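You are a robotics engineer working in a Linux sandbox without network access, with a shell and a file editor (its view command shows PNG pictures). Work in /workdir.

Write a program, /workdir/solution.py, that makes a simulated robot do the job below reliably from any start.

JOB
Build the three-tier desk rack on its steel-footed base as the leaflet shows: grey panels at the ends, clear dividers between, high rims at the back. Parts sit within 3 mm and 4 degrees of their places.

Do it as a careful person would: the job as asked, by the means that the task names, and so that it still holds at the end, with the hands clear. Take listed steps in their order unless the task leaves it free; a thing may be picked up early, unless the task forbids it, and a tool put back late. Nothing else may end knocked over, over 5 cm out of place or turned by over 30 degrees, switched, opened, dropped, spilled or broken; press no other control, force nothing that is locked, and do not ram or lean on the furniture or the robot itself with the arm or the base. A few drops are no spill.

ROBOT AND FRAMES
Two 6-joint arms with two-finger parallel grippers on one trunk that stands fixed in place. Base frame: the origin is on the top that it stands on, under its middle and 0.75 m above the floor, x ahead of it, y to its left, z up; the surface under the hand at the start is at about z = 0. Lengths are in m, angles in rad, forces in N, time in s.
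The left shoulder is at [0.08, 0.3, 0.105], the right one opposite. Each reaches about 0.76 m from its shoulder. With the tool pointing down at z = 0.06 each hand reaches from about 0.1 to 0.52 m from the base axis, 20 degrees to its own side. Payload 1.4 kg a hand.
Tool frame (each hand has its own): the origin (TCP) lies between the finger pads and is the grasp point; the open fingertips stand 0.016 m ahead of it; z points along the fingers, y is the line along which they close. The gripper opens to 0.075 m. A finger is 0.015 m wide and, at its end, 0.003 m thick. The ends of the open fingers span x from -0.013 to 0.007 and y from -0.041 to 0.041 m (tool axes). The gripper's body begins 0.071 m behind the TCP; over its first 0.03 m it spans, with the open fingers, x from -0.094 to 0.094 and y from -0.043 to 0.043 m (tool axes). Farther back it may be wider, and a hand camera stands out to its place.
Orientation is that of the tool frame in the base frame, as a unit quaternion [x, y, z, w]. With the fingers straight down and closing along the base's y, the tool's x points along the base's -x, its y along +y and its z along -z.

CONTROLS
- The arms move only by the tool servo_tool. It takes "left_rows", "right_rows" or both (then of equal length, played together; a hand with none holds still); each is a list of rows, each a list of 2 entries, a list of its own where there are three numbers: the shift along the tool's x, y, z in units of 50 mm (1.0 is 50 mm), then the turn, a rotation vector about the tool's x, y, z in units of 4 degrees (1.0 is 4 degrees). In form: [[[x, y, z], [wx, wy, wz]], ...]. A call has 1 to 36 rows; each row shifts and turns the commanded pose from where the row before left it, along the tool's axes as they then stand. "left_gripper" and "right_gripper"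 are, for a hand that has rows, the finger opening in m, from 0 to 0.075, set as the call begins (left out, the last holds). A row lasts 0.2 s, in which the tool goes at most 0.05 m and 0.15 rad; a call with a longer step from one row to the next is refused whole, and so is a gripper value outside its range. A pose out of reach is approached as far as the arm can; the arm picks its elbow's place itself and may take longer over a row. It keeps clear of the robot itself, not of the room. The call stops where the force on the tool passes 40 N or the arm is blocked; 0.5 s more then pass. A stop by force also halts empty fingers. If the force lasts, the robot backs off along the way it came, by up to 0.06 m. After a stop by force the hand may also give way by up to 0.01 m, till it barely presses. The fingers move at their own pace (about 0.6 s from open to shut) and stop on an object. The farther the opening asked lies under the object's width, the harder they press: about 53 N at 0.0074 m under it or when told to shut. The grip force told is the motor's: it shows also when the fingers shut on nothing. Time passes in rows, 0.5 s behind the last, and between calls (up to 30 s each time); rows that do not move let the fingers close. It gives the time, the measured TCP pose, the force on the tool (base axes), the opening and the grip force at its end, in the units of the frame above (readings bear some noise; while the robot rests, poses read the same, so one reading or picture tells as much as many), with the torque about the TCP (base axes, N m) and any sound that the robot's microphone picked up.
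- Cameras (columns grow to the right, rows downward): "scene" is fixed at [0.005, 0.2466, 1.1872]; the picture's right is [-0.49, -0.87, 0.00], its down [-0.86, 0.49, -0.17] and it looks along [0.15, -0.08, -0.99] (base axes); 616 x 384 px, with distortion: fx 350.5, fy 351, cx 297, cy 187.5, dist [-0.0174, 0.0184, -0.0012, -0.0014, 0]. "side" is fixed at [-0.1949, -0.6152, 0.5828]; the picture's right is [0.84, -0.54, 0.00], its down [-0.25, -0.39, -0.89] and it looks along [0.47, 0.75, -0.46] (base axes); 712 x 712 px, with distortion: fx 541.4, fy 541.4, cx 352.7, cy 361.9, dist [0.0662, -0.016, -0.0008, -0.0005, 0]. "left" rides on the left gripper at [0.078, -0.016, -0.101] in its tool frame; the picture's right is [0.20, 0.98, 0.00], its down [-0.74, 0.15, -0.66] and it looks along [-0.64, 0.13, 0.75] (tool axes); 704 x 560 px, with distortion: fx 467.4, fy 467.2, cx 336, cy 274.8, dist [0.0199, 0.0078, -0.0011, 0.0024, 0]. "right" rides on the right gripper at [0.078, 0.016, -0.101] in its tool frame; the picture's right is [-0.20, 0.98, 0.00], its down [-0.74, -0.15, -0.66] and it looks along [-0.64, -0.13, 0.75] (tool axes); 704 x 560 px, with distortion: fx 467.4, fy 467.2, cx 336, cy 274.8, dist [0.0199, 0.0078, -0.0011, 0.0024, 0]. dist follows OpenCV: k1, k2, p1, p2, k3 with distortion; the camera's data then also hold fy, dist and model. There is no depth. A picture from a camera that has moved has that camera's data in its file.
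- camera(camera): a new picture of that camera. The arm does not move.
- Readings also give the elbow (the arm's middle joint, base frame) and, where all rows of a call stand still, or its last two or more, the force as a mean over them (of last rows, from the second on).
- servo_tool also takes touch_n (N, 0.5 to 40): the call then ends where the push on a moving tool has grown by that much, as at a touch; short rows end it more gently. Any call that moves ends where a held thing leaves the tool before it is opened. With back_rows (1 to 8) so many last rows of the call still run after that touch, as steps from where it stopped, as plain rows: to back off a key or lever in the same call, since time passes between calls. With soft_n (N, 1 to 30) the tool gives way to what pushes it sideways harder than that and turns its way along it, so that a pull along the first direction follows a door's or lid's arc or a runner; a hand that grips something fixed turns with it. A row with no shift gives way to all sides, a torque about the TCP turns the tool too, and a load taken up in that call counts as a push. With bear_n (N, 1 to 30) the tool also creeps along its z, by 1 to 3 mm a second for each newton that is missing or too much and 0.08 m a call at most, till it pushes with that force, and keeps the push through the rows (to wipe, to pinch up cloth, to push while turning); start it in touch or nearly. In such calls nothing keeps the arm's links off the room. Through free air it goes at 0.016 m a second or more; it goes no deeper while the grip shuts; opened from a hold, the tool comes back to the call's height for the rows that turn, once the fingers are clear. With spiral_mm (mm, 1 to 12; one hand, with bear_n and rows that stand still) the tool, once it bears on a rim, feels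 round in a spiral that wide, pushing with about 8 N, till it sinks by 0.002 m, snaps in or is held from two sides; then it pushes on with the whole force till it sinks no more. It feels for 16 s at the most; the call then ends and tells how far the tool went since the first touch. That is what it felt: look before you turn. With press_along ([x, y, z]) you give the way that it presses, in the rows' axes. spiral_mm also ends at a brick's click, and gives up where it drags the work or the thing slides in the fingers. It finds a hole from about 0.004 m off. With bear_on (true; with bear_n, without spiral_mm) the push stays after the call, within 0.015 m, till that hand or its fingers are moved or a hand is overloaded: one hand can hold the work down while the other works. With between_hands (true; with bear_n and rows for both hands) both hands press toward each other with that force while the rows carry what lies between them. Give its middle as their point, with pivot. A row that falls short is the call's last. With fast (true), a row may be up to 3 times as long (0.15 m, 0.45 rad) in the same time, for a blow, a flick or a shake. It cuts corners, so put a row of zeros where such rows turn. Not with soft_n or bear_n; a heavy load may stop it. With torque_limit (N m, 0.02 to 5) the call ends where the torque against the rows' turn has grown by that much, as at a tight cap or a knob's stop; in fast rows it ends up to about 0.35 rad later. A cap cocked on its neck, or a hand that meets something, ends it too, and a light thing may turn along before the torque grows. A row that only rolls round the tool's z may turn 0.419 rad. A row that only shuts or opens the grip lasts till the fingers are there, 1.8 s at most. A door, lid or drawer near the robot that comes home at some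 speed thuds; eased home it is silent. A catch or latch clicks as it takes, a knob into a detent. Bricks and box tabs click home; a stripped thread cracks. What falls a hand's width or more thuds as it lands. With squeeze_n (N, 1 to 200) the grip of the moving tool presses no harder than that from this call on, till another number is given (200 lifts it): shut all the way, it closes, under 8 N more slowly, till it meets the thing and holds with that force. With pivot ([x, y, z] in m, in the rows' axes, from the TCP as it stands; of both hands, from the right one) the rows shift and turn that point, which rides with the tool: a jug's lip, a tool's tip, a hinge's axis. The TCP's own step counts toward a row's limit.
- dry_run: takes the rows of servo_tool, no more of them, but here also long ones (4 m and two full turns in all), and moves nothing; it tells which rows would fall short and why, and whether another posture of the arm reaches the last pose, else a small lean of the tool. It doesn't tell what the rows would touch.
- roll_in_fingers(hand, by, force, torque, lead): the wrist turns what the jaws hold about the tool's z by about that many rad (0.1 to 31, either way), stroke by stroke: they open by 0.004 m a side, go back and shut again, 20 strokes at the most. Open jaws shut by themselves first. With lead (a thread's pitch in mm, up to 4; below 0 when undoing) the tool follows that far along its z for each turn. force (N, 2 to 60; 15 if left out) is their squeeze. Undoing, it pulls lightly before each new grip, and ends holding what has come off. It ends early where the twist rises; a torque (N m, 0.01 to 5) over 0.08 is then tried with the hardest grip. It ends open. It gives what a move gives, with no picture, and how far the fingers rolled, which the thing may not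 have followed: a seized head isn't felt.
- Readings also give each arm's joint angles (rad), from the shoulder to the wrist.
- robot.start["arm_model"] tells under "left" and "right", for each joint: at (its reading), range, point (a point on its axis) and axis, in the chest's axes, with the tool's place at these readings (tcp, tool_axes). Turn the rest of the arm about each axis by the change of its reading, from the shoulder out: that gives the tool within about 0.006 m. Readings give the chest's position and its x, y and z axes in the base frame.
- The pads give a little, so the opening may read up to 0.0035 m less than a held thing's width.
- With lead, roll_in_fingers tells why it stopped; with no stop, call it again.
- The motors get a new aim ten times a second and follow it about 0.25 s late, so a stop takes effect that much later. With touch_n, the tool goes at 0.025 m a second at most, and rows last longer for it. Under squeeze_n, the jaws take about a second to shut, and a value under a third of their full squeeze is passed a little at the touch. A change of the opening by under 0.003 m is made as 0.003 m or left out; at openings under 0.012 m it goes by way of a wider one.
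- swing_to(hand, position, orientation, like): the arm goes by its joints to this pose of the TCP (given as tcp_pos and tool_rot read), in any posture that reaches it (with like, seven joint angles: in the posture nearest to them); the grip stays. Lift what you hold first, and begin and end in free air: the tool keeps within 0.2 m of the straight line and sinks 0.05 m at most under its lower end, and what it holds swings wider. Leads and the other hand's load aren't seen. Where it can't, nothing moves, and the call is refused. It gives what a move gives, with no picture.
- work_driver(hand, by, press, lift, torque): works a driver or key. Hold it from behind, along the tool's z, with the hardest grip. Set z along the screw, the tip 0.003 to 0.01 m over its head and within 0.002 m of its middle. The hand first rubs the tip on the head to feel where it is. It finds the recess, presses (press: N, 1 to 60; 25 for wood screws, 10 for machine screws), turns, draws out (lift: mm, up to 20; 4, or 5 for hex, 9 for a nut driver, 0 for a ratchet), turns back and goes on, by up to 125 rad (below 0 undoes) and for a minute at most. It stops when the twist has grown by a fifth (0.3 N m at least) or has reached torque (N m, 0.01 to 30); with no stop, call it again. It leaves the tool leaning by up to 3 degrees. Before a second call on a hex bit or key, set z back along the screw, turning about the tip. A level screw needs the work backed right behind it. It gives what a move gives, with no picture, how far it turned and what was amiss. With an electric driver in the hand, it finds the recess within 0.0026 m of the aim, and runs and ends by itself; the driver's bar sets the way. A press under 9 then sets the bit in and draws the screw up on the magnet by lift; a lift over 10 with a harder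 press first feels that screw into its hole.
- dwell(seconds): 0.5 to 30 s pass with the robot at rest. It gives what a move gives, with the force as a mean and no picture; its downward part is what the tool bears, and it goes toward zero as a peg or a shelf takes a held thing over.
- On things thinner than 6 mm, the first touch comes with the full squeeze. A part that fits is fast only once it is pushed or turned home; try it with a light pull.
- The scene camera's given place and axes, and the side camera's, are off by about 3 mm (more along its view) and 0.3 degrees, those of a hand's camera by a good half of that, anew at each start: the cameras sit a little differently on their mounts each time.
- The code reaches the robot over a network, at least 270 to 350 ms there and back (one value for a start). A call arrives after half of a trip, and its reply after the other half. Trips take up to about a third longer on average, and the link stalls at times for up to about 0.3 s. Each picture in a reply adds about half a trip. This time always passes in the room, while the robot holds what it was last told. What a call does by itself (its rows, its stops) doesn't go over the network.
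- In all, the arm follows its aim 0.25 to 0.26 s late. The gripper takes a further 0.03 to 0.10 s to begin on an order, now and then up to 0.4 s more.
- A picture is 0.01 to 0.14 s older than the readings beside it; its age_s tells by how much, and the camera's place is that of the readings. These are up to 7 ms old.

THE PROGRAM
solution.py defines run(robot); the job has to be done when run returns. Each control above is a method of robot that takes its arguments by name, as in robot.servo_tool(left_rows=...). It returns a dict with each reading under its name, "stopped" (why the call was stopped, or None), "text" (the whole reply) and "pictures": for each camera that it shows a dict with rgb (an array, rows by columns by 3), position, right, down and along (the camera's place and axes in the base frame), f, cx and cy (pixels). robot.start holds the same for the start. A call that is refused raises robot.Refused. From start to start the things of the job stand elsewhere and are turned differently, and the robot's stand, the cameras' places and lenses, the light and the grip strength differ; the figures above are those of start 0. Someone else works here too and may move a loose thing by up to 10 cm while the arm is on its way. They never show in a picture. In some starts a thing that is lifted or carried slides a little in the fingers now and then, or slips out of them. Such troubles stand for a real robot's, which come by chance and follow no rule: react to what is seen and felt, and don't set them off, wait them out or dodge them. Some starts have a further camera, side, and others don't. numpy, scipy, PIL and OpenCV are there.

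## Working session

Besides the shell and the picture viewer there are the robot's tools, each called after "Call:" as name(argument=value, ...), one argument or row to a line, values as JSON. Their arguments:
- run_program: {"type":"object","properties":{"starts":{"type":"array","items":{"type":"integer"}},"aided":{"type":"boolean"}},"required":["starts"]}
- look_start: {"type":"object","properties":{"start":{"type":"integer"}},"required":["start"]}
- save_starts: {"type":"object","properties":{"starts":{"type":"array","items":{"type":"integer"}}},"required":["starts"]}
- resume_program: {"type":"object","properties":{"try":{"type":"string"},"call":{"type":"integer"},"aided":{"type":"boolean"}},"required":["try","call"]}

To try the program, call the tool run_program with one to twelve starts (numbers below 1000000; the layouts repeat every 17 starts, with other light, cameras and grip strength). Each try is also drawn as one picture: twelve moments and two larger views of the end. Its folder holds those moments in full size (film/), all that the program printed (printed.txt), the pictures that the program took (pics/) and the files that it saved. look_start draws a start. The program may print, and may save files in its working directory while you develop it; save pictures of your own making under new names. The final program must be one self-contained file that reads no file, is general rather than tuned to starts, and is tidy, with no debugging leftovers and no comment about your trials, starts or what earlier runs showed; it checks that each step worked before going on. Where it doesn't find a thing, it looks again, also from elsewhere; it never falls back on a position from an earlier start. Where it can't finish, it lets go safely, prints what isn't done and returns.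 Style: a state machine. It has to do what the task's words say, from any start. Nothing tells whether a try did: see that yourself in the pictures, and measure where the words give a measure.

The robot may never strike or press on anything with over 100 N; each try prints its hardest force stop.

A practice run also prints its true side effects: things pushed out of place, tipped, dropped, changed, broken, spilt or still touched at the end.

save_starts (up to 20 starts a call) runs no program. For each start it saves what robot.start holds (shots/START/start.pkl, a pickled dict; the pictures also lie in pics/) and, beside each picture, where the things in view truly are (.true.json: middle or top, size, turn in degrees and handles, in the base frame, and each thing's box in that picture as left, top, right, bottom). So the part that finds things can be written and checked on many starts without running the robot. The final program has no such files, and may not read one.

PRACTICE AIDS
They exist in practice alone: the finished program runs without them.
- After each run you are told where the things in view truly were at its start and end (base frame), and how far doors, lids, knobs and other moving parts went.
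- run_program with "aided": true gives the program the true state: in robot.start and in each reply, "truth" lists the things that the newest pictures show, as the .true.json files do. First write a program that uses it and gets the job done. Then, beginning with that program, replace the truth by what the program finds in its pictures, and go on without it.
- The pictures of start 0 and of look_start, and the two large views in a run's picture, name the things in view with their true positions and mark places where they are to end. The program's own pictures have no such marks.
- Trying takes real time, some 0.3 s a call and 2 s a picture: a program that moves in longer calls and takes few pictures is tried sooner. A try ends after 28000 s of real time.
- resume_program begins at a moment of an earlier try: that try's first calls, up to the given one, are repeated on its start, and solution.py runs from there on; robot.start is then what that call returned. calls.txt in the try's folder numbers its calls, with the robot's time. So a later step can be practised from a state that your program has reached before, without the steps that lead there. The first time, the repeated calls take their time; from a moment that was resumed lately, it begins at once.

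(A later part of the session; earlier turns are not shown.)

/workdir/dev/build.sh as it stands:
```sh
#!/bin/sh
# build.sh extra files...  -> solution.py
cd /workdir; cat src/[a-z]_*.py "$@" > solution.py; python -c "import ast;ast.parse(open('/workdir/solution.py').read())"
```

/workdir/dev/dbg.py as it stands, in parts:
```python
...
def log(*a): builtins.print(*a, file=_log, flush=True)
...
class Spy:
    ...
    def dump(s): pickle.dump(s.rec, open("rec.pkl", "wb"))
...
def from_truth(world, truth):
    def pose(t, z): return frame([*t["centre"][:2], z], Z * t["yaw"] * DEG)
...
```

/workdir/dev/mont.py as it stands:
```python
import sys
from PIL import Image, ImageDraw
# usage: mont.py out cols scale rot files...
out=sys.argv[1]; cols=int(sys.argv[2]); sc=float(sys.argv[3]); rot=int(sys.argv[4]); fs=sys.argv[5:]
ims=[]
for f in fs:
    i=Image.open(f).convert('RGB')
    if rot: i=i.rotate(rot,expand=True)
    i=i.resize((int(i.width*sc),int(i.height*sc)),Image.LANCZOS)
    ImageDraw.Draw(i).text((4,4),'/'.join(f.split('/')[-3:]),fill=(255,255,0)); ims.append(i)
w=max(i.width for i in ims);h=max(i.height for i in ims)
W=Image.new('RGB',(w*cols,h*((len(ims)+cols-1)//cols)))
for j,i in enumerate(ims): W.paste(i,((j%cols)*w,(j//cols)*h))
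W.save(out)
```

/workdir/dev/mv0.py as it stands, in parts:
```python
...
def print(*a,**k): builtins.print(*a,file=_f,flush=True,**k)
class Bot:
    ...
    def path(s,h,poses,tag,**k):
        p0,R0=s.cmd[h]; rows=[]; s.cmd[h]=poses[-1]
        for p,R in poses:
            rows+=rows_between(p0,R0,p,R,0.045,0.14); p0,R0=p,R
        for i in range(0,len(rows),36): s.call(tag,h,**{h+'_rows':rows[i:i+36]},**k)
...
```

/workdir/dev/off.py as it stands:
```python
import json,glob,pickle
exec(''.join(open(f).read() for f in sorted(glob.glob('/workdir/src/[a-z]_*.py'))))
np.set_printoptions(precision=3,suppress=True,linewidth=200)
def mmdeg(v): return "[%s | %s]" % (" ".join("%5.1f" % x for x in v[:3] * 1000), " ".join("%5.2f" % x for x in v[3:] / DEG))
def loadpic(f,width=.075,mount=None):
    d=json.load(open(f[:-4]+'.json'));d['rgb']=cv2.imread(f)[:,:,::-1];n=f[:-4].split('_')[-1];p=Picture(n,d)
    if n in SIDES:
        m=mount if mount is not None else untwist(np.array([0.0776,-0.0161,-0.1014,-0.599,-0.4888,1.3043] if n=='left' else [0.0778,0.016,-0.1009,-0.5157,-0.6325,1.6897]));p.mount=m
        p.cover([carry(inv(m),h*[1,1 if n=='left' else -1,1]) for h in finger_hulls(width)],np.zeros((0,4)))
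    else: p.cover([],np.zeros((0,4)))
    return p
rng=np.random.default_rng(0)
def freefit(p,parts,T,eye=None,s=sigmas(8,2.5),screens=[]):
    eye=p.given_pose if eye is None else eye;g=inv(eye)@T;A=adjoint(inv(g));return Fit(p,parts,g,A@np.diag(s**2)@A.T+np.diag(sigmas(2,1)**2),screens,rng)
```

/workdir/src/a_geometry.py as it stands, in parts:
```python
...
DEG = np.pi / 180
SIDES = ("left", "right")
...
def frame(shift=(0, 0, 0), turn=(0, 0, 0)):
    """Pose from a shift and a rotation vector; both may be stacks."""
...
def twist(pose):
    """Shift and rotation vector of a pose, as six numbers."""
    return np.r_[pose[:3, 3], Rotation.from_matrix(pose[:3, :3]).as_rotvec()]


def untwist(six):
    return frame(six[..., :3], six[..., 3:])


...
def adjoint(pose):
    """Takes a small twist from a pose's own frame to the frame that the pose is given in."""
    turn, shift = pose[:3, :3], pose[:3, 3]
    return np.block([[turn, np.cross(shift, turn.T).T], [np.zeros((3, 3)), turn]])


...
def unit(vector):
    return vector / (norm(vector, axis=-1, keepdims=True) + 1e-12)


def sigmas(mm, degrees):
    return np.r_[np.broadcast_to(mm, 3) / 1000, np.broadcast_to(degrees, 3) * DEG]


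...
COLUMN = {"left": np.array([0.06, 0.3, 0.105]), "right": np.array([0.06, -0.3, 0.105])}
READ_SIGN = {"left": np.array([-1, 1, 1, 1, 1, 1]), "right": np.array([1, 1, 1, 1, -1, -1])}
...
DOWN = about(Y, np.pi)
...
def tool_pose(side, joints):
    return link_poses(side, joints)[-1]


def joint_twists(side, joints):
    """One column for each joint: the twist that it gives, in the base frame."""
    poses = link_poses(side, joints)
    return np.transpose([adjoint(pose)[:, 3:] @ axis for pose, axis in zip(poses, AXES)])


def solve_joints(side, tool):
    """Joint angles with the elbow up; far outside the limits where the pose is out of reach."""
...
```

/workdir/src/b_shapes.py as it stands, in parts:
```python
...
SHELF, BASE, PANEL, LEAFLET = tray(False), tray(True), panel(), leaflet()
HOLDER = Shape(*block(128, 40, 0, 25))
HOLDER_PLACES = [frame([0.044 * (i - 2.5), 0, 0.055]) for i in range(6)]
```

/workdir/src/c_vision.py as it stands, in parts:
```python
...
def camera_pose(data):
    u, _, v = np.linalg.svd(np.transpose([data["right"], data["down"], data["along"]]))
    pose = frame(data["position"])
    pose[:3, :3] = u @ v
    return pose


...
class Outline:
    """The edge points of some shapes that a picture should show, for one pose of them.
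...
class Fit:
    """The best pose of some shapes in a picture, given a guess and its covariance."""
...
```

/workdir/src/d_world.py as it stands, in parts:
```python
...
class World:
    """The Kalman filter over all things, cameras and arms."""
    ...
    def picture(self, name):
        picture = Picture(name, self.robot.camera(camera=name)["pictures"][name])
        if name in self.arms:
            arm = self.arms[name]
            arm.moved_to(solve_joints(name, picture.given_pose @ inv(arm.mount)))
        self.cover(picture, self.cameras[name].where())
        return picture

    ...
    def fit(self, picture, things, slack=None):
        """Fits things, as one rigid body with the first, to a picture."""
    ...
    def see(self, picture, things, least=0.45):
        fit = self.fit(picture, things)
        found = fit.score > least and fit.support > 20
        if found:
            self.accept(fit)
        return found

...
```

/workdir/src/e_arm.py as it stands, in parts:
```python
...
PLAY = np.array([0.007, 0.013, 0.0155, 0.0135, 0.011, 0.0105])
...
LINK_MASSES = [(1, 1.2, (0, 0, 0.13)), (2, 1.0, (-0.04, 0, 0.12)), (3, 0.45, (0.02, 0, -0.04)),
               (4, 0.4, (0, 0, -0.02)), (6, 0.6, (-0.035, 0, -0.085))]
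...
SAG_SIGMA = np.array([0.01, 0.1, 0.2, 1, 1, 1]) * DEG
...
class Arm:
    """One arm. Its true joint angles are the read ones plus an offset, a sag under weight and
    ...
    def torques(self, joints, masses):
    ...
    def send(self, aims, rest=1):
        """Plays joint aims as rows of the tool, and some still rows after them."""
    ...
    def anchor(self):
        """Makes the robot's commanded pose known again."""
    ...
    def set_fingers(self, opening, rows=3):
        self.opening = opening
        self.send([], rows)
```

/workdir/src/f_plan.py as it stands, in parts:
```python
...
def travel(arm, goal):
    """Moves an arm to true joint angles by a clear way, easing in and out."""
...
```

```bash
cd /workdir/dev; cat > t13.py <<'E'
from off import *
from scipy.optimize import least_squares
run='../runs/007_start9';h='right'
rec=pickle.load(open(run+'/rec.pkl','rb'));fs=sorted(glob.glob(run+'/pics/*_right.png'))[1:]
B=frame([.269,-.122,.008],Z*-91*DEG);H=frame([.293,-.475,0],-Z*np.pi/2)
st=json.load(open(run+'/pics/000_right.json'));s0=pickle.load(open('../shots/9/start.pkl','rb'))
mount=inv(frame(s0[h+'_tcp_pos'],Rotation.from_quat(s0[h+'_tool_rot']).as_rotvec()))@camera_pose(st)
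D=[];k=0;hist=[];n=0;E0=np.array([-1.35,1,-.7,1.3,2.15,-3.8])*DEG
for name,kw,r in rec:
    n+=1
    if name!='camera': a=np.array(r[h+'_joint angles'])[[0,1,3,4,5,6]];a[4]-=np.pi/2;hist.append(a*READ_SIGN[h]);w=r[h+'_width'];continue
    p=loadpic(fs[k],w,mount);k+=1;q=solve_joints(h,p.given_pose@inv(mount));eye=tool_pose(h,q+E0)@mount
    pres=range(6) if n<19 else range(1,6) if n<58 else range(2,6)
    o=[]
    for i,(parts,T) in enumerate((([(BASE,np.eye(4))],B),([(HOLDER,np.eye(4))]+[(PANEL,HOLDER_PLACES[j]) for j in pres],H))):
        if Outline(p,parts,inv(eye)@T,[]).weight.sum()>350:
            f=freefit(p,parts,T,eye,sigmas(4,.7))
            if f.score>.5: D.append((n,q,i,f.pose,f.information,list(hist)));print(n,i,round(f.score,2),mmdeg(twist(inv(eye)@T@inv(f.pose))))
pickle.dump((D,mount),open('d7.pkl','wb'))
E
python t13.py; cat > t14.py <<'E'
from off import *
from scipy.optimize import least_squares
D,mount=pickle.load(open('d7.pkl','rb'));h='right'
O=[frame([.269,-.122,.008],Z*-91*DEG),frame([.293,-.475,0],-Z*np.pi/2)]
def way(hist,q,b=.004):
    t=hist[0].copy()
    for a in hist+[q]: t=np.clip(t,a-b,a+b)
    return (q-t)/b
G=[Arm.torques(type('A',(),{'side':h}),d[1],LINK_MASSES) for d in D];W=[way(d[5],d[1]) for d in D]
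def res(v,mode,show=False):
    r=[];N=len(D);S=v[36:].reshape(N,6)
    for (n,q,i,T,A,_),g,w,s in zip(D,G,W,S):
        a=q+v[:6]+v[6:12]*g+v[12:18]*w*mode+s
        e=twist(inv(T)@inv(tool_pose(h,a)@mount@untwist(v[18:24]))@O[i]@untwist(v[24+6*i:30+6*i]))
        C=inv(A)+np.diag(sigmas(.3,.12)**2);r.append(np.linalg.solve(np.linalg.cholesky(C),e))
        if show: print(n,i,'slack',(s/DEG).round(2),'way',w.round(1),'q',q.round(2),mmdeg(e))
    return np.r_[np.ravel(r),S.ravel()/.004,v[:6]/.05,v[6:12]/SAG_SIGMA,v[12:18]/.01,v[18:24]/sigmas(2,.2),v[24:30]/sigmas([.4,.4,2],[.05,.05,.3]),v[30:36]/sigmas([.5,.5,.3],[.05,.05,.1])]
for mode in (0,1):
    s=least_squares(res,np.zeros(36+6*len(D)),args=(mode,));v=s.x
    print('mode',mode,'cost',s.cost,'off',v[:6]/DEG,'sag',v[6:12]/DEG,'back',v[12:18]/DEG,'\ncam',mmdeg(v[18:24]),'base',mmdeg(v[24:30]),'holder',mmdeg(v[30:36]),'slack',v[36:].reshape(-1,6).std(0)/DEG)
res(v,1,True)
E
python t14.py
```

```text
4 1 0.68 [ -0.5  -6.7  -4.6 |  0.46 -0.48 -0.76]
6 0 0.83 [ -6.3  -0.5  -1.2 |  0.20 -0.52 -0.22]
8 1 0.61 [ -0.3  -5.6  -4.7 |  0.56 -0.35 -0.68]
10 0 0.76 [ -5.0   2.4  -3.2 |  0.14 -0.31  0.01]
12 1 0.72 [ -0.1   2.2  -0.3 | -0.17  0.58 -0.07]
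14 1 0.68 [ -0.4   2.5  -0.1 |  0.05  0.67  0.04]
18 1 0.65 [ -2.0   2.9  -0.3 |  0.13  0.25  0.10]
20 1 0.66 [ -1.8   3.0  -0.6 |  0.15  0.33  0.13]
22 1 0.7 [ -1.9   2.4   0.0 | -0.05  0.30  0.07]
26 0 0.67 [ -2.6  -0.9  -2.3 | -0.39 -0.52  0.09]
28 0 0.69 [ -4.3   0.4  -1.0 |  0.08 -0.42 -0.07]
32 0 0.71 [ -3.6   0.2  -1.0 |  0.00 -0.31  0.08]
34 0 0.72 [ -3.2   0.4  -1.1 |  0.15 -0.18 -0.11]
36 0 0.71 [ -3.0   0.1  -2.4 | -0.03 -0.26 -0.16]
38 0 0.71 [ -3.4  -0.3  -2.4 | -0.08 -0.11 -0.15]
40 0 0.71 [ -3.3   0.1  -2.4 | -0.07 -0.08 -0.16]
42 0 0.72 [ -3.4   0.4  -2.5 | -0.10 -0.08 -0.16]
44 0 0.72 [ -3.4   0.7  -2.8 | -0.14 -0.06 -0.17]
47 0 0.67 [ -4.0   0.3  -1.9 | -0.05 -0.16 -0.06]
49 0 0.73 [ -3.5   0.3  -1.1 |  0.05 -0.06 -0.00]
51 1 0.73 [  0.2   1.3   1.2 |  0.24  0.71  0.13]
53 1 0.73 [  0.4   1.4   1.5 |  0.15  0.89  0.26]
57 1 0.7 [  0.2   1.6   1.5 |  0.22  0.69  0.20]
59 1 0.74 [  0.5   1.5   1.4 |  0.20  0.71  0.12]
61 1 0.74 [  0.0   1.1   1.6 |  0.20  0.80  0.17]
mode 0 cost 80.08594303522021 off [-1.05   1.846 -1.329  1.383  2.31  -3.862] sag [-0.    -0.069  0.043 -0.134 -0.643  0.138] back [ 0. -0.  0.  0. -0. -0.] 
cam [ -3.1  -0.7  -2.5 | -0.06 -0.11  0.01] base [ -1.9   0.0  -0.3 | -0.04 -0.00  0.07] holder [  1.0  -1.9  -0.0 |  0.02 -0.07 -0.03] slack [0.25  0.133 0.101 0.142 0.263 0.081]
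mode 1 cost 57.89051660112549 off [-1.033  1.691 -1.29   1.388  2.28  -3.801] sag [-0.    -0.045  0.045 -0.283  0.095  0.112] back [-0.514 -0.077  0.007 -0.087  0.212 -0.008] 
cam [ -2.4  -0.5  -2.5 | -0.00 -0.06  0.04] base [ -1.5   0.3  -0.2 | -0.05 -0.00 -0.06] holder [  0.5  -1.7  -0.0 |  0.02 -0.07  0.03] slack [0.153 0.12  0.106 0.108 0.226 0.114]
4 1 slack [-0.05  0.37 -0.1  -0.34  0.36 -0.21] way [-1.  -1.   1.   0.9  1.  -0.1] q [-1.03 -0.13  1.93  1.31  0.36 -1.72] [  0.1   0.2  -0.1 |  0.00  0.14 -0.04]
6 0 slack [-0.22 -0.08  0.38  0.13 -0.25  0.22] way [ 1.  -0.1  0.4 -0.9 -1.   0.3] q [ 0.56 -0.25  2.04  1.21  0.07 -0.37] [  0.2   0.0  -0.1 |  0.11  0.18  0.09]
8 1 slack [-0.16  0.27 -0.11 -0.21  0.12 -0.13] way [-1.   0.5 -0.2 -0.8  1.   0.8] q [-0.85 -0.2   1.85  1.18  0.19 -1.66] [  0.0   0.1  -0.0 | -0.01  0.20 -0.01]
10 0 slack [-0.22 -0.01 -0.06  0.23 -0.48  0.22] way [ 1.   1.   0.6  0.8  0.8 -0. ] q [ 0.19 -0.04  2.01  1.19  0.47  0.21] [  0.2   0.0   0.1 | -0.14 -0.02  0.11]
12 1 slack [ 0.11 -0.08 -0.04 -0.04  0.35 -0.04] way [-0.3  1.  -1.   1.  -1.   0.6] q [-0.21  0.02  1.71  1.38 -0.03  0.3 ] [ -0.1   0.0  -0.0 |  0.06  0.07 -0.00]
14 1 slack [-0.07  0.04 -0.06 -0.14  0.41 -0.03] way [-0.6  0.9  1.  -1.  -1.   0.8] q [-0.22  0.02  1.79  1.3  -0.04  0.3 ] [ -0.0   0.0  -0.1 |  0.04  0.15 -0.02]
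18 1 slack [ 0.2   0.05 -0.14 -0.02  0.01  0.17] way [ 1.   1.  -0.9 -0.7  0.3  0.5] q [-0.21  0.04  1.96  1.12 -0.04  0.3 ] [  0.0   0.1   0.0 | -0.07  0.02  0.03]
20 1 slack [ 0.21 -0.01 -0.17  0.03 -0.05  0.17] way [ 1.   0.7 -0.1 -1.   1.  -0.1] q [-0.21  0.04  1.96  1.12 -0.03  0.3 ] [ -0.0   0.1   0.1 | -0.08  0.01  0.03]
22 1 slack [ 0.21 -0.07 -0.1  -0.01 -0.08  0.17] way [ 1.  -0.5 -1.   1.   1.  -0. ] q [-0.2   0.03  1.86  1.23 -0.03  0.3 ] [  0.0   0.0   0.1 | -0.01 -0.03  0.05]
26 0 slack [ 0.04 -0.02  0.05  0.03 -0.02 -0.11] way [ 1.   0.1  0.1  1.  -1.  -0.8] q [ 0.25 -0.07  1.81  1.38 -0.05 -0.18] [  0.0   0.1  -0.1 |  0.40 -0.25 -0.13]
28 0 slack [-0.1   0.04  0.07 -0.03 -0.27  0.07] way [ 1.  -0.3  0.4 -0.9 -0.4  0.2] q [ 0.25 -0.08  1.9   1.29 -0.04 -0.18] [  0.1   0.0  -0.1 |  0.12 -0.02  0.02]
32 0 slack [-0.03  0.04  0.1  -0.01 -0.15  0.  ] way [ 1.  -0.1 -1.   1.  -0.1  0.4] q [ 0.25 -0.07  1.93  1.26 -0.04 -0.17] [  0.0   0.0  -0.1 |  0.14 -0.06 -0.02]
34 0 slack [ 0.    0.07  0.06 -0.05 -0.14  0.02] way [ 0.7 -0.4 -0.  -0.1 -0.1  0.4] q [ 0.25 -0.07  1.93  1.25 -0.04 -0.17] [  0.0   0.0  -0.1 |  0.06 -0.05 -0.00]
36 0 slack [ 0.01 -0.07 -0.    0.03 -0.11 -0.04] way [ 0.6  0.1  0.3 -1.  -0.6  0.1] q [ 0.25 -0.07  1.96  1.22 -0.04 -0.17] [  0.0   0.0  -0.0 |  0.13 -0.12 -0.04]
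38 0 slack [-0.1  -0.06  0.05 -0.01 -0.14 -0.03] way [ 0.2  1.   0.4 -1.  -0.5  0.2] q [ 0.25 -0.07  1.99  1.19 -0.04 -0.17] [  0.0   0.0  -0.0 |  0.16 -0.02 -0.03]
40 0 slack [-0.12 -0.07  0.   -0.   -0.12 -0.03] way [ 0.1  1.   0.5 -1.  -0.5  0.2] q [ 0.25 -0.07  2.    1.17 -0.04 -0.17] [  0.0   0.0  -0.0 |  0.10 -0.03 -0.02]
42 0 slack [-0.08 -0.15 -0.04  0.06 -0.13  0.02] way [ 0.3  0.1  0.4 -0.6 -0.4 -0.1] q [ 0.25 -0.07  2.01  1.17 -0.04 -0.17] [  0.1  -0.0   0.0 |  0.10 -0.05 -0.01]
44 0 slack [-0.24 -0.24 -0.11  0.09 -0.22  0.02] way [-0.  -0.5  0.5 -1.  -0.1 -0. ] q [ 0.25 -0.08  2.02  1.16 -0.04 -0.17] [  0.1  -0.0   0.1 |  0.10 -0.05 -0.02]
47 0 slack [-0.07 -0.1   0.02  0.01 -0.07  0.02] way [ 0.6 -0.  -0.4 -0.9 -0.9 -0.3] q [ 0.25 -0.08  2.02  1.16 -0.04 -0.17] [  0.0  -0.0   0.0 |  0.13  0.02 -0.00]
49 0 slack [-0.2  -0.01  0.05  0.02 -0.02 -0.07] way [ 0.1 -0.2 -1.   1.  -1.   0.7] q [ 0.25 -0.08  1.78  1.4  -0.04 -0.17] [  0.0   0.0  -0.0 |  0.03  0.11 -0.02]
51 1 slack [ 0.16 -0.06  0.04  0.08  0.1  -0.07] way [-0.3 -0.7  0.6 -0.5  0.8  0.1] q [-0.42 -0.17  1.88  1.13  0.09  0.49] [ -0.1  -0.0   0.0 |  0.00 -0.04 -0.01]
53 1 slack [ 0.22 -0.02  0.01 -0.01  0.49 -0.15] way [-0.4 -0.8  0.6 -1.  -0.6  0.2] q [-0.43 -0.18  1.97  1.05  0.08  0.49] [ -0.1   0.1  -0.0 |  0.07  0.07 -0.01]
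57 1 slack [ 0.1   0.11  0.01  0.02  0.13 -0.12] way [-0.4  1.  -1.  -0.3  0.7 -0. ] q [-0.43 -0.17  2.14  0.86  0.09  0.5 ] [ -0.0   0.1  -0.0 | -0.05  0.02 -0.04]
59 1 slack [ 0.19  0.07  0.02  0.03  0.12 -0.1 ] way [-0.3  1.  -1.  -0.3  0.7 -0. ] q [-0.44 -0.16  2.14  0.86  0.09  0.5 ] [ -0.1   0.0   0.0 | -0.05 -0.01 -0.03]
61 1 slack [ 0.22 -0.    0.08  0.1   0.16 -0.03] way [-0.1 -0.7 -1.   1.   0.9 -0.3] q [-0.43 -0.17  2.03  0.98  0.09  0.5 ] [ -0.1  -0.0   0.0 | -0.01 -0.02  0.00]
```

```bash
cd /workdir; cat > dev/e6.py <<'E'
def run(robot):
    spy = Spy(robot); world = World(spy); base, shelves, holder, panels = from_truth(world, spy.truth)
    L = world.arms["left"]; out = []
    try:
        L.anchor(); L.set_fingers(0.006)
        s = min(shelves, key=lambda t: t.pose[0, 3])
        p = s.pose[:3, 3]; d = unit((p - COLUMN["left"]) * [1, 1, 0]); a = np.arctan2(d[1], d[0])
        q0 = solve_joints("left", frame(p + 0.05 * d + 0.13 * Z, a * Z) @ DOWN); log(q0)
        travel(L, q0); pic = world.picture("left"); world.see(pic, [s])
        tri = lambda x: 2 * abs(x % 1 - .5) * 2 - 1
        for i in range(26):
            q = q0 + np.array([0.022 * tri(i / 13), 0.015 * tri(i / 9 + .3), 0.015 * tri(i / 7), 0.03 * tri(i / 11 + .2), 0.03 * tri(i / 12 + .6), 0.03 * tri(i / 10 + .8)])
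            L.send([q + PLAY * np.sign(q - (last if i else q0))], 2); last = q
            pic = world.picture("left"); f = world.fit(pic, [s], sigmas(3, .7))
            out.append((L.read.copy(), f.pose, f.information, f.score, L.aim.copy()))
        pickle.dump((out, s.pose, L.mount, L.errors), open("bl.pkl", "wb"))
    finally:
        spy.dump(); log("real", time.time() - _t0, _t0)
E
dev/build.sh dev/dbg.py dev/e6.py; for s in 5 13; do python dev/fake.py $s 2>&1 | grep -v fit | head; done
```

```text
[ 0.5972 -0.1022  1.9026  1.3411 -0.     -0.    ]
   route left corners 2 gaps [54. 56.] goal [ 0.6  -0.1   1.9   1.34 -0.   -0.  ] 0.0s
   #3 t5 l n8 at [0.2263 0.4131 0.13  ] miss [ -0.0  -0.0  -0.0 | -0.00 -0.00  0.00] dq [0 0 0 0 0 0] F [0.1, -0.6, -0.3] w 0.0060
real 0.9862260818481445 1798117637.0368829
[ 1.3543  0.0662  1.7374  1.3379 -0.     -0.    ]
   route left corners 2 gaps [57. 79.] goal [ 1.35  0.07  1.74  1.34 -0.   -0.  ] 0.0s
   #3 t7 l n16 at [0.1127 0.5398 0.13  ] miss [  0.0  -0.0   0.0 |  0.00 -0.00 -0.00] dq [0 0 0 0 0 0] F [0.3, 0.6, -0.4] w 0.0060
real 0.9992074966430664 1798117638.6027877
```

Call:
run_program(
  starts=[6,8],
  aided=true,
)

```text
start 6: the program ran to its end; ended at 81 s after 56 calls; force stops 0; side effects: none; picture: runs/008_start6/film.png
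truly, at the start (base frame, m): rack base middle [0.268, 0.206, 0.029], turned -92.0 degrees; grey end panel middle [0.243, -0.015, 0.055], turned -90.0 degrees; clear rack divider middle [0.243, -0.059, 0.055], turned -90.0 degrees; grey end panel middle [0.243, -0.103, 0.055], turned -90.0 degrees; black rack shelf middle [0.128, 0.581, 0.025], turned -99.0 degrees; grey end panel middle [0.243, -0.147, 0.055], turned -90.0 degrees; clear rack divider middle [0.243, -0.191, 0.055], turned -90.0 degrees; grey end panel middle [0.243, -0.235, 0.055], turned -90.0 degrees; black rack shelf middle [0.459, 0.601, 0.025], turned -66.0 degrees; leaflet middle [0.485, -0.008, 0.133], turned -97.0 degrees
truly, at the end (base frame, m): rack base middle [0.268, 0.206, 0.029], turned -92.0 degrees; grey end panel middle [0.243, -0.015, 0.055], turned -90.0 degrees; clear rack divider middle [0.243, -0.059, 0.055], turned -90.0 degrees; grey end panel middle [0.243, -0.103, 0.055], turned -90.0 degrees; black rack shelf middle [0.128, 0.581, 0.025], turned -99.0 degrees; grey end panel middle [0.243, -0.147, 0.055], turned -90.0 degrees; clear rack divider middle [0.243, -0.191, 0.055], turned -90.0 degrees; grey end panel middle [0.243, -0.235, 0.055], turned -90.0 degrees; black rack shelf middle [0.459, 0.601, 0.025], turned -66.0 degrees; leaflet middle [0.485, -0.008, 0.133], turned -97.0 degrees

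start 8: the program ran to its end; ended at 80 s after 56 calls; force stops 0; side effects: none; picture: runs/008_start8/film.png
truly, at the start (base frame, m): rack base middle [0.225, 0.201, 0.029], turned 82.0 degrees; grey end panel middle [0.243, -0.065, 0.055], turned -90.0 degrees; clear rack divider middle [0.243, -0.109, 0.055], turned -90.0 degrees; grey end panel middle [0.243, -0.153, 0.055], turned -90.0 degrees; black rack shelf middle [0.162, 0.569, 0.025], turned 79.0 degrees; grey end panel middle [0.243, -0.197, 0.055], turned -90.0 degrees; clear rack divider middle [0.243, -0.241, 0.055], turned -90.0 degrees; grey end panel middle [0.243, -0.285, 0.055], turned -90.0 degrees; black rack shelf middle [0.416, 0.496, 0.025], turned 163.0 degrees; leaflet middle [0.515, -0.176, 0.133], turned -79.0 degrees
truly, at the end (base frame, m): rack base middle [0.225, 0.201, 0.029], turned 82.0 degrees; grey end panel middle [0.243, -0.065, 0.055], turned -90.0 degrees; clear rack divider middle [0.243, -0.109, 0.055], turned -90.0 degrees; grey end panel middle [0.243, -0.153, 0.055], turned -90.0 degrees; black rack shelf middle [0.162, 0.569, 0.025], turned 79.0 degrees; grey end panel middle [0.243, -0.197, 0.055], turned -90.0 degrees; clear rack divider middle [0.243, -0.241, 0.055], turned -90.0 degrees; grey end panel middle [0.243, -0.285, 0.055], turned -90.0 degrees; black rack shelf middle [0.416, 0.496, 0.025], turned 163.0 degrees; leaflet middle [0.515, -0.176, 0.133], turned -79.0 degrees
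```

```bash
cd /workdir; tail -qn1 runs/008_start*/log.txt; cd dev; cat > t15.py <<'E'
from off import *
im=np.full((2*300,6*300,3),255,np.uint8)
for k,s in enumerate((6,8)):
    out,S,mount,err=pickle.load(open(f'../runs/008_start{s}/bl.pkl','rb'))
    R=np.array([o[0] for o in out]);T=np.array([solve_joints('left',S@inv(o[1])@inv(mount)) for o in out]);E=(T-R)/DEG;print(s,E.mean(0),E.std(0),np.mean([o[3] for o in out]))
    for j in range(6):
        P=np.int32(np.c_[j*300+150+(R[:,j]-R[:,j].mean())/DEG*70,k*300+150-(E[:,j]-E[:,j].mean())*200])
        cv2.rectangle(im,(j*300,k*300),(j*300+300,k*300+300),(200,200,200))
        for a,b in zip(P,P[1:]): cv2.arrowedLine(im,a,b,(255,0,0),1,cv2.LINE_AA,tipLength=6/(norm(a-b)+1))
cv2.imwrite('../view/a.png',im)
E
python t15.py
```

```text
real 146.47159361839294 1798117668.4890785
real 145.6276535987854 1798117669.789514
6 [ 2.513  0.637 -1.234 -2.503  2.095  1.694] [1.284 1.995 3.387 2.475 1.724 1.741] 0.3560534169675781
8 [-2.537  4.686 -4.818  4.715  0.861  2.934] [0.19  0.513 0.793 0.644 0.165 0.327] 0.770910339572106
```

View /workdir/view/a.png

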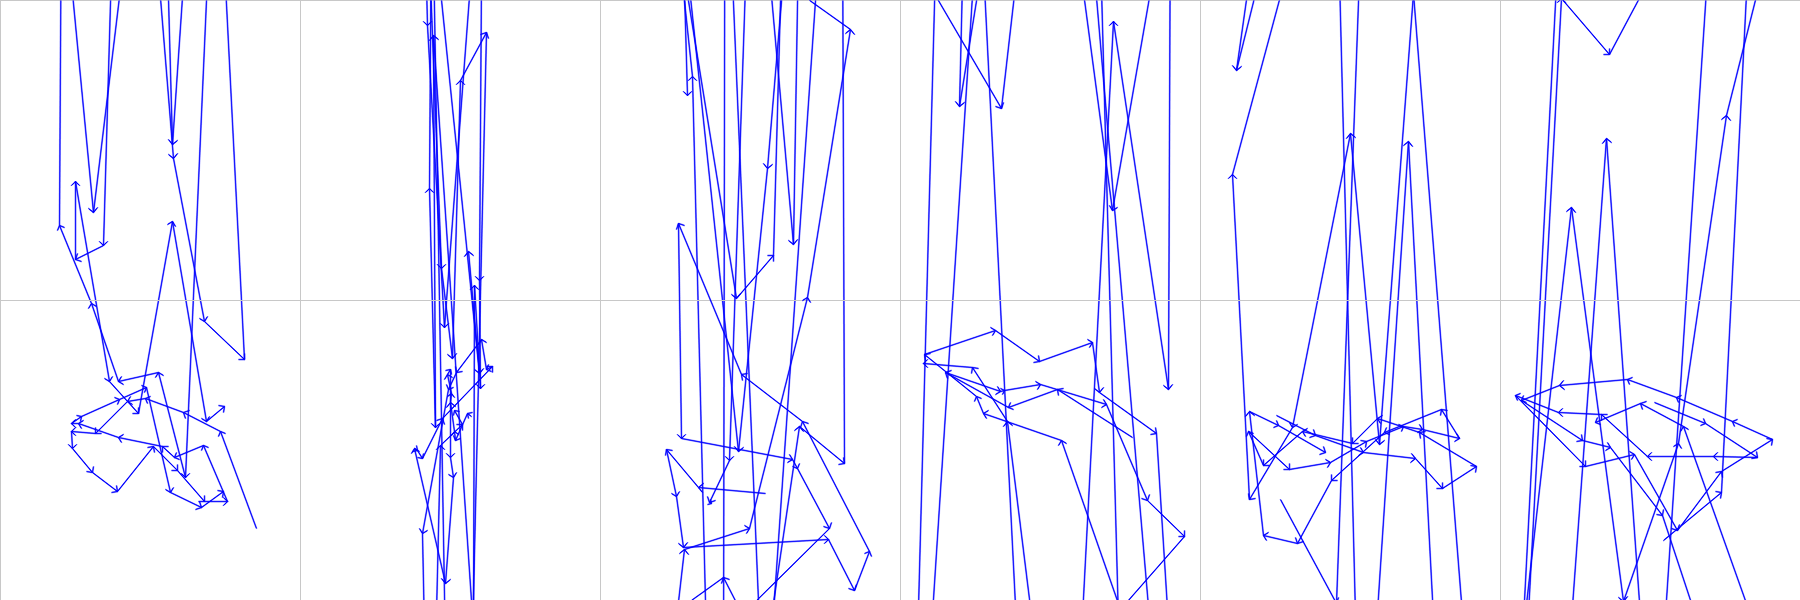

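```bash
cd /workdir; head -12 runs/008_start6/log.txt | cut -c1-170; head -12 runs/008_start8/log.txt| cut -c1-170; ls runs/008_start6/pics | sed -n 9,14p; python dev/mont.py view/m.png 2 1 180 $(ls runs/008_start6/pics/*left.png | sed -n 2p) $(ls runs/008_start8/pics/*left.png | sed -n 2p)
```

```text
[ 1.3334  0.4397  1.2664  1.4354 -0.      0.    ]
   route left corners 2 gaps [55. 74.] goal [ 1.33  0.44  1.27  1.44 -0.    0.  ] 0.0s
   #3 t8 l n16 at [0.1365 0.629  0.1331] miss [ -3.3  -0.6   3.1 |  0.00  0.60  0.04] dq [ 4 -2 -9 14 10 -3] F [-1.5, -5.7, -2.5] w 0.0060
   #4 fit left  shelf0     x1 score 0.33 sup  212/ 561 d [ 19.0  17.6   1.7 |  2.84 -2.65 -4.15] 1.0s
   #6 fit left  shelf0     x1 score 0.49 sup  317/ 560 d [ 44.2  18.7   4.8 |  0.26 -3.87 -3.48] 0.8s
   #8 fit left  shelf0     x1 score 0.51 sup  316/ 562 d [ 44.2  16.8   4.0 | -0.28 -3.74 -4.03] 0.9s
   #10 fit left  shelf0     x1 score 0.33 sup  215/ 577 d [ 17.2  17.1  -2.0 |  4.07 -1.80 -5.21] 0.8s
   #12 fit left  shelf0     x1 score 0.34 sup  213/ 584 d [ 18.9  16.8   2.1 |  3.18 -2.83 -4.79] 0.9s
   #14 fit left  shelf0     x1 score 0.34 sup  210/ 578 d [ 19.6  17.8   3.1 |  3.33 -3.26 -4.60] 0.9s
   #16 fit left  shelf0     x1 score 0.33 sup  219/ 560 d [ 18.4  18.1   1.9 |  3.12 -2.23 -4.90] 0.7s
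   #18 fit left  shelf0     x1 score 0.33 sup  222/ 544 d [ 17.5  19.3   3.8 |  3.05 -1.89 -5.28] 1.0s
   #20 fit left  shelf0     x1 score 0.31 sup  238/ 546 d [ 22.2  21.8  14.9 |  0.30 -4.82 -3.12] 0.8s
[ 1.2084  0.4335  1.2754  1.4327 -0.     -0.    ]
   route left corners 2 gaps [90. 81.] goal [ 1.21  0.43  1.28  1.43 -0.   -0.  ] 0.0s
   #3 t8 l n15 at [0.178  0.6181 0.1328] miss [ -1.8   2.3   2.8 |  0.30  0.21 -0.77] dq [  3   4 -18  10   5 -16] F [1.1, 2.6, -0.3] w 0.0062
   #4 fit left  shelf0     x1 score 0.70 sup  487/ 615 d [ 11.3  12.7   2.2 | -0.45 -3.75  0.13] 1.3s
   #6 fit left  shelf0     x1 score 0.79 sup  492/ 600 d [  0.3   0.5  -1.5 | -1.56 -0.75 -0.13] 0.5s
   #8 fit left  shelf0     x1 score 0.80 sup  496/ 615 d [  1.9  -1.6  -1.6 | -1.48 -1.08 -0.56] 0.7s
   #10 fit left  shelf0     x1 score 0.78 sup  487/ 613 d [  2.3  -1.8  -1.6 | -1.36 -1.08 -0.51] 0.6s
   #12 fit left  shelf0     x1 score 0.77 sup  480/ 614 d [  2.2  -1.9  -2.2 | -1.33 -1.07 -0.60] 0.7s
   #14 fit left  shelf0     x1 score 0.77 sup  477/ 612 d [  0.6  -0.7  -2.0 | -1.15 -0.90 -0.57] 0.8s
   #16 fit left  shelf0     x1 score 0.80 sup  496/ 606 d [  0.6  -0.3  -1.9 | -1.34 -0.94 -0.57] 0.7s
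   #18 fit left  shelf0     x1 score 0.79 sup  506/ 634 d [ -0.6  -1.1  -2.2 | -1.51 -0.79 -0.55] 0.8s
   #20 fit left  shelf0     x1 score 0.76 sup  495/ 638 d [ -0.0  -1.2  -1.5 | -1.64 -0.91 -0.52] 0.7s
005_left.json
005_left.png
007_left.json
007_left.png
010_left.json
010_left.png
```

View /workdir/view/m.png

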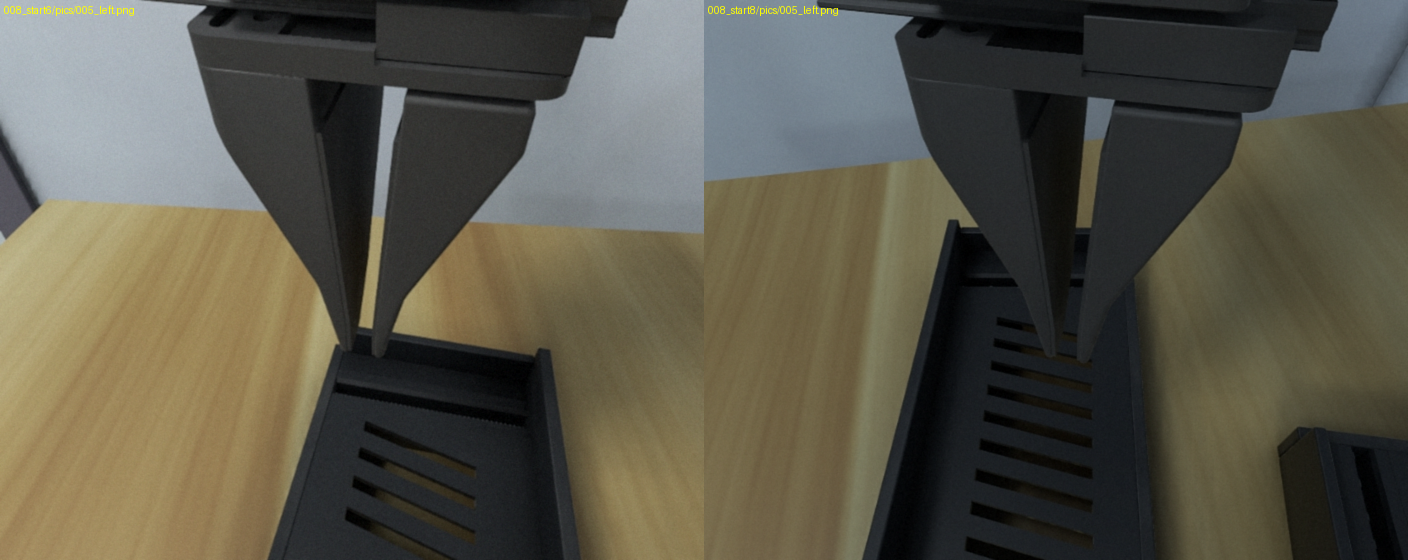

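```bash
cd /workdir/dev; cat > t16.py <<'E'
from off import *
from scipy.optimize import least_squares
sets={}
D,mount=pickle.load(open('d7.pkl','rb'))
sets['007']=('right',mount,[(d[1],d[2],d[3],d[4]) for d in D if d[0] in (4,6,8,10,12,18,26,32,51,57)],[frame([.269,-.122,.008],Z*-91*DEG),frame([.293,-.475,0],-Z*np.pi/2)])
if not os.path.exists('d4.pkl') if 'os' in dir() else True:
    p,V=pickle.load(open('fit4.pkl','rb'));O=[frame([.23,.251,0],Z*94*DEG),frame([.524,.223,0],Z*49*DEG),frame([.269,-.122,.008],Z*-91*DEG)];out={'left':[],'right':[]};M={}
    s0=pickle.load(open('../shots/9/start.pkl','rb'))
    for h in SIDES: M[h]=inv(frame(s0[h+'_tcp_pos'],Rotation.from_quat(s0[h+'_tool_rot']).as_rotvec()))@camera_pose(s0['pictures'][h])
    for f,k,T,q in V:
        h=f[:-4].split('_')[-1]
        if q>.6 and h in SIDES:
            pic=loadpic(f,.075,M[h]);T=T@frame([0,0,.008*(k==2)]);ft=Fit(pic,[(BASE if k==2 else SHELF,np.eye(4))],T,np.diag(sigmas(2,.7)**2),[],rng)
            out[h].append((solve_joints(h,pic.given_pose@inv(M[h])),k,ft.pose,ft.information))
    for h in SIDES: sets['004'+h]=(h,M[h],out[h],O)
sets['both right']=('right',mount,sets['004right'][2]+[(q,k+2,T,A) for q,k,T,A in sets['007'][2]],O+[sets['007'][3][1]])
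pickle.dump(sets,open('sets.pkl','wb'))
print({k:len(v[2]) for k,v in sets.items()})
E
python t16.py; cat > t17.py <<'E'
from off import *
from scipy.optimize import least_squares
sets=pickle.load(open('sets.pkl','rb'))
SIG=dict(off=np.ones(6)*3*DEG,tool=sigmas(4,3),wrot=np.ones(3)*3*DEG,wpos=np.ones(3)*.006,base=sigmas(4,1),sag=SAG_SIGMA*2,cam=sigmas([1.7,1.7,2.5],.2),gain=np.ones(6)*.02,tanh=np.ones(3)*DEG)
for name in ('004left','both right'):
  h,mount,D,O=sets[name];Q=np.array([d[0] for d in D]);G=np.array([Arm.torques(type('A',(),{'side':h}),q,LINK_MASSES) for q in Q])
  for model in ('off','tool','wrot wpos','off tool','off wrot wpos','off sag','off base','off gain','off tanh','tool sag','off tool sag','off tool sag base gain tanh'):
    keys=model.split()+['cam'];sig=np.concatenate([SIG[k] for k in keys]+[sigmas([.4,.4,.5],[.03,.03,.3])]*len(O))
    def un(v):
        v=v*sig;P={k:np.zeros(len(s)) for k,s in SIG.items()};i=0
        for k in keys: P[k]=v[i:i+len(SIG[k])];i+=len(SIG[k])
        return P,v[i:].reshape(-1,6)
    Ls=[]
    for q,k,T,A in D:
        J=adjoint(inv(O[k]))@joint_twists(h,q);Ls.append(inv(np.linalg.cholesky(inv(A)+np.diag(sigmas(.3,.12)**2)+J@np.diag((np.array([.25,.1,.1,.15,.2,.1])*DEG)**2)@J.T)))
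    def res(v):
        P,ob=un(v);a=Q+P['off']+P['sag']*G+P['gain']*(Q-Q.mean(0));a[:,3:]+=P['tanh']*np.tanh(G[:,3:]/.08)
        T=frame(COLUMN[h])@untwist(P['base'])@frame(-COLUMN[h])@tool_pose(h,a)@untwist(P['tool']);T[:,:3,:3]=frame(turn=P['wrot'])[:3,:3]@T[:,:3,:3];T[:,:3,3]+=P['wpos']
        C=inv(T@mount@untwist(P['cam']));OO=np.array(O)@untwist(ob)
        return np.r_[np.ravel([L@twist(inv(d[2])@c@OO[d[1]]) for d,c,L in zip(D,C,Ls)]),v]
    s=least_squares(res,np.zeros(len(sig)));P,ob=un(s.x)
    print(name,6*len(D),'%-28s chi2 %6.0f ev %6.0f'%(model,2*s.cost,2*s.cost+np.linalg.slogdet(s.jac.T@s.jac)[1]),*[k+(mmdeg(P[k]) if k in('tool','cam','base') else str((P[k]/DEG).round(1))) for k in keys])
E
python t17.py
```

```text
{'007': 10, '004left': 20, '004right': 7, 'both right': 17}
004left 120 off                          chi2    171 ev    246 off[-0.   0.5 -0.8  1.2  0.2 -2.7] cam[ -0.2  -0.5   3.8 | -0.21 -0.06 -0.03]
004left 120 tool                         chi2    442 ev    496 tool[ -2.0   1.8   0.9 |  0.03 -0.09  2.48] cam[  0.3   0.2   0.8 | -0.01  0.00  0.01]
004left 120 wrot wpos                    chi2    401 ev    471 wrot[ 0.5  0.5 -1.3] wpos[-0.  0.  0.] cam[  3.5  -0.2   3.7 | -0.20 -0.95  1.08]
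004left 120 off tool                     chi2    167 ev    258 off[-0.   0.5 -0.8  1.3  0.2 -1.5] tool[ -1.7   0.8   2.2 |  0.03 -0.24  1.19] cam[  0.1  -0.0   1.1 | -0.00 -0.00  0.00]
004left 120 off wrot wpos                chi2     86 ev    190 off[ 0.1  0.2 -1.6  2.9  0.1 -2.6] wrot[ 0.1 -0.7 -0.2] wpos[ 0.3 -0.1 -0.5] cam[ -0.2   2.7   0.6 | -0.18 -0.07 -0.05]
004left 120 off sag                      chi2    146 ev    235 off[-0.   0.5 -1.   0.9  0.3 -2.7] sag[ 0.  -0.   0.1  0.7 -1.1 -0. ] cam[ -0.2   0.0   3.4 | -0.18 -0.07 -0.04]
004left 120 off base                     chi2     78 ev    171 off[ 0.1  0.7 -1.2  2.4  0.1 -2.7] base[  4.3  -1.4  -8.2 |  0.01 -0.86  0.01] cam[ -0.3   1.6   1.6 | -0.16 -0.07 -0.04]
004left 120 off gain                     chi2    151 ev    252 off[-0.   0.5 -0.6  1.   0.2 -2.7] gain[-0.1  0.2  0.2 -0.5  0.6 -0. ] cam[ -0.1   0.2   3.1 | -0.16 -0.05 -0.02]
004left 120 off tanh                     chi2    146 ev    234 off[-0.   0.5 -0.5  0.9  0.3 -2.7] tanh[ 0.2 -0.3 -0.1] cam[ -0.2   0.1   3.3 | -0.16 -0.07 -0.04]
004left 120 tool sag                     chi2    201 ev    277 tool[ -2.4   1.9  -0.6 |  0.04 -0.13  2.69] sag[-0.   0.   0.1  0.6 -1.4 -0.5] cam[  0.3   0.4   0.5 | -0.01  0.00  0.01]
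004left 120 off tool sag                 chi2    143 ev    249 off[-0.   0.5 -1.   1.   0.3 -1.5] tool[ -1.9   0.8   1.7 |  0.05 -0.21  1.20] sag[-0.  -0.   0.1  0.7 -1.1 -0. ] cam[  0.1   0.1   1.0 | -0.00 -0.00  0.00]
004left 120 off tool sag base gain tanh  chi2     52 ev    202 off[ 0.1  0.7 -1.7  2.1  0.1 -1.5] tool[ -1.9   0.7   0.4 |  0.07 -0.18  1.18] sag[ 0.   0.   0.2  0.   0.1 -0. ] base[  4.9  -1.3  -6.8 | -0.07 -1.29  0.01] gain[-0.1  0.3  0.1 -0.1 -0.  -0. ] tanh[ 0.1  0.2 -0.1] cam[  0.1   0.2   0.6 | -0.01 -0.00  0.00]
both right 102 off                          chi2    966 ev   1037 off[-1.6  0.8 -0.9  1.8  2.2 -3. ] cam[ -1.6  -1.0   0.0 |  0.21  0.03  0.11]
both right 102 tool                         chi2   2211 ev   2263 tool[  1.7   1.5  -1.4 | -0.74  1.08  5.35] cam[  0.2  -0.1  -0.9 |  0.01 -0.01  0.02]
both right 102 wrot wpos                    chi2   2022 ev   2088 wrot[ 1.7  1.1 -2.4] wpos[ 0.  -0.2 -0. ] cam[  4.4   0.1  -3.1 |  0.63 -1.30  1.48]
both right 102 off tool                     chi2    963 ev   1050 off[-1.6  0.8 -0.9  1.8  2.2 -1.5] tool[  1.2  -0.1   0.8 | -0.15  0.19  1.58] cam[ -0.1  -0.3  -0.0 |  0.01 -0.01  0.01]
both right 102 off wrot wpos                chi2    743 ev    844 off[-0.7  0.5 -0.9  2.8  2.4 -3.6] wrot[-0.3 -0.9 -0.1] wpos[ 0.4 -0.2 -0.3] cam[ -1.9   2.4  -3.2 |  0.19  0.05  0.15]
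both right 102 off sag                      chi2    931 ev   1014 off[-1.5  1.7 -2.5  1.7  2.2 -3.1] sag[ 0.  -0.2  0.3  0.3  0.1 -2. ] cam[ -1.7  -1.0   0.0 |  0.22  0.02  0.10]
both right 102 off base                     chi2    709 ev    799 off[-0.5  0.6 -0.3  2.2  2.4 -3.7] base[  7.3  -4.8  -6.4 | -0.28 -1.16 -0.06] cam[ -1.9   2.2  -3.0 |  0.22  0.10  0.18]
both right 102 off gain                     chi2    896 ev    989 off[-1.6  1.  -0.8  1.6  2.2 -3.1] gain[-0.7 -1.7 -0.1  0.7 -0.   0. ] cam[ -1.6  -0.3  -0.9 |  0.21  0.06  0.13]
both right 102 off tanh                     chi2    956 ev   1037 off[-1.5  0.8 -0.7  1.5  2.2 -3.1] tanh[ 0.2 -0.1 -1.2] cam[ -1.6  -0.4  -0.4 |  0.23  0.05  0.12]
both right 102 tool sag                     chi2   1700 ev   1772 tool[ -0.1   1.8  -4.4 | -1.08  0.38  5.00] sag[-0.   0.1  0.2  0.1 -5.3 -2.5] cam[  0.3   0.5  -1.4 | -0.01 -0.00  0.02]
both right 102 off tool sag                 chi2    928 ev   1027 off[-1.5  1.7 -2.6  1.7  2.2 -1.6] tool[  1.2  -0.1   0.9 | -0.14  0.20  1.62] sag[ 0.  -0.2  0.3  0.3  0.1 -2. ] cam[ -0.1  -0.3  -0.0 |  0.01 -0.01  0.01]
both right 102 off tool sag base gain tanh  chi2    669 ev    809 off[-0.4  0.2  0.5  1.6  2.4 -1.9] tool[  1.2  -0.4  -3.2 | -0.26  0.31  2.06] sag[-0.   0.1 -0.1  0.4  1.8 -0.4] base[  7.6  -4.7  -5.8 | -0.20 -1.20 -0.05] gain[-0.  -1.6 -0.3  0.4  0.7 -0.2] tanh[ 0.1  0.1 -1.3] cam[ -0.1   0.2  -1.2 | -0.00 -0.01  0.01]
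```

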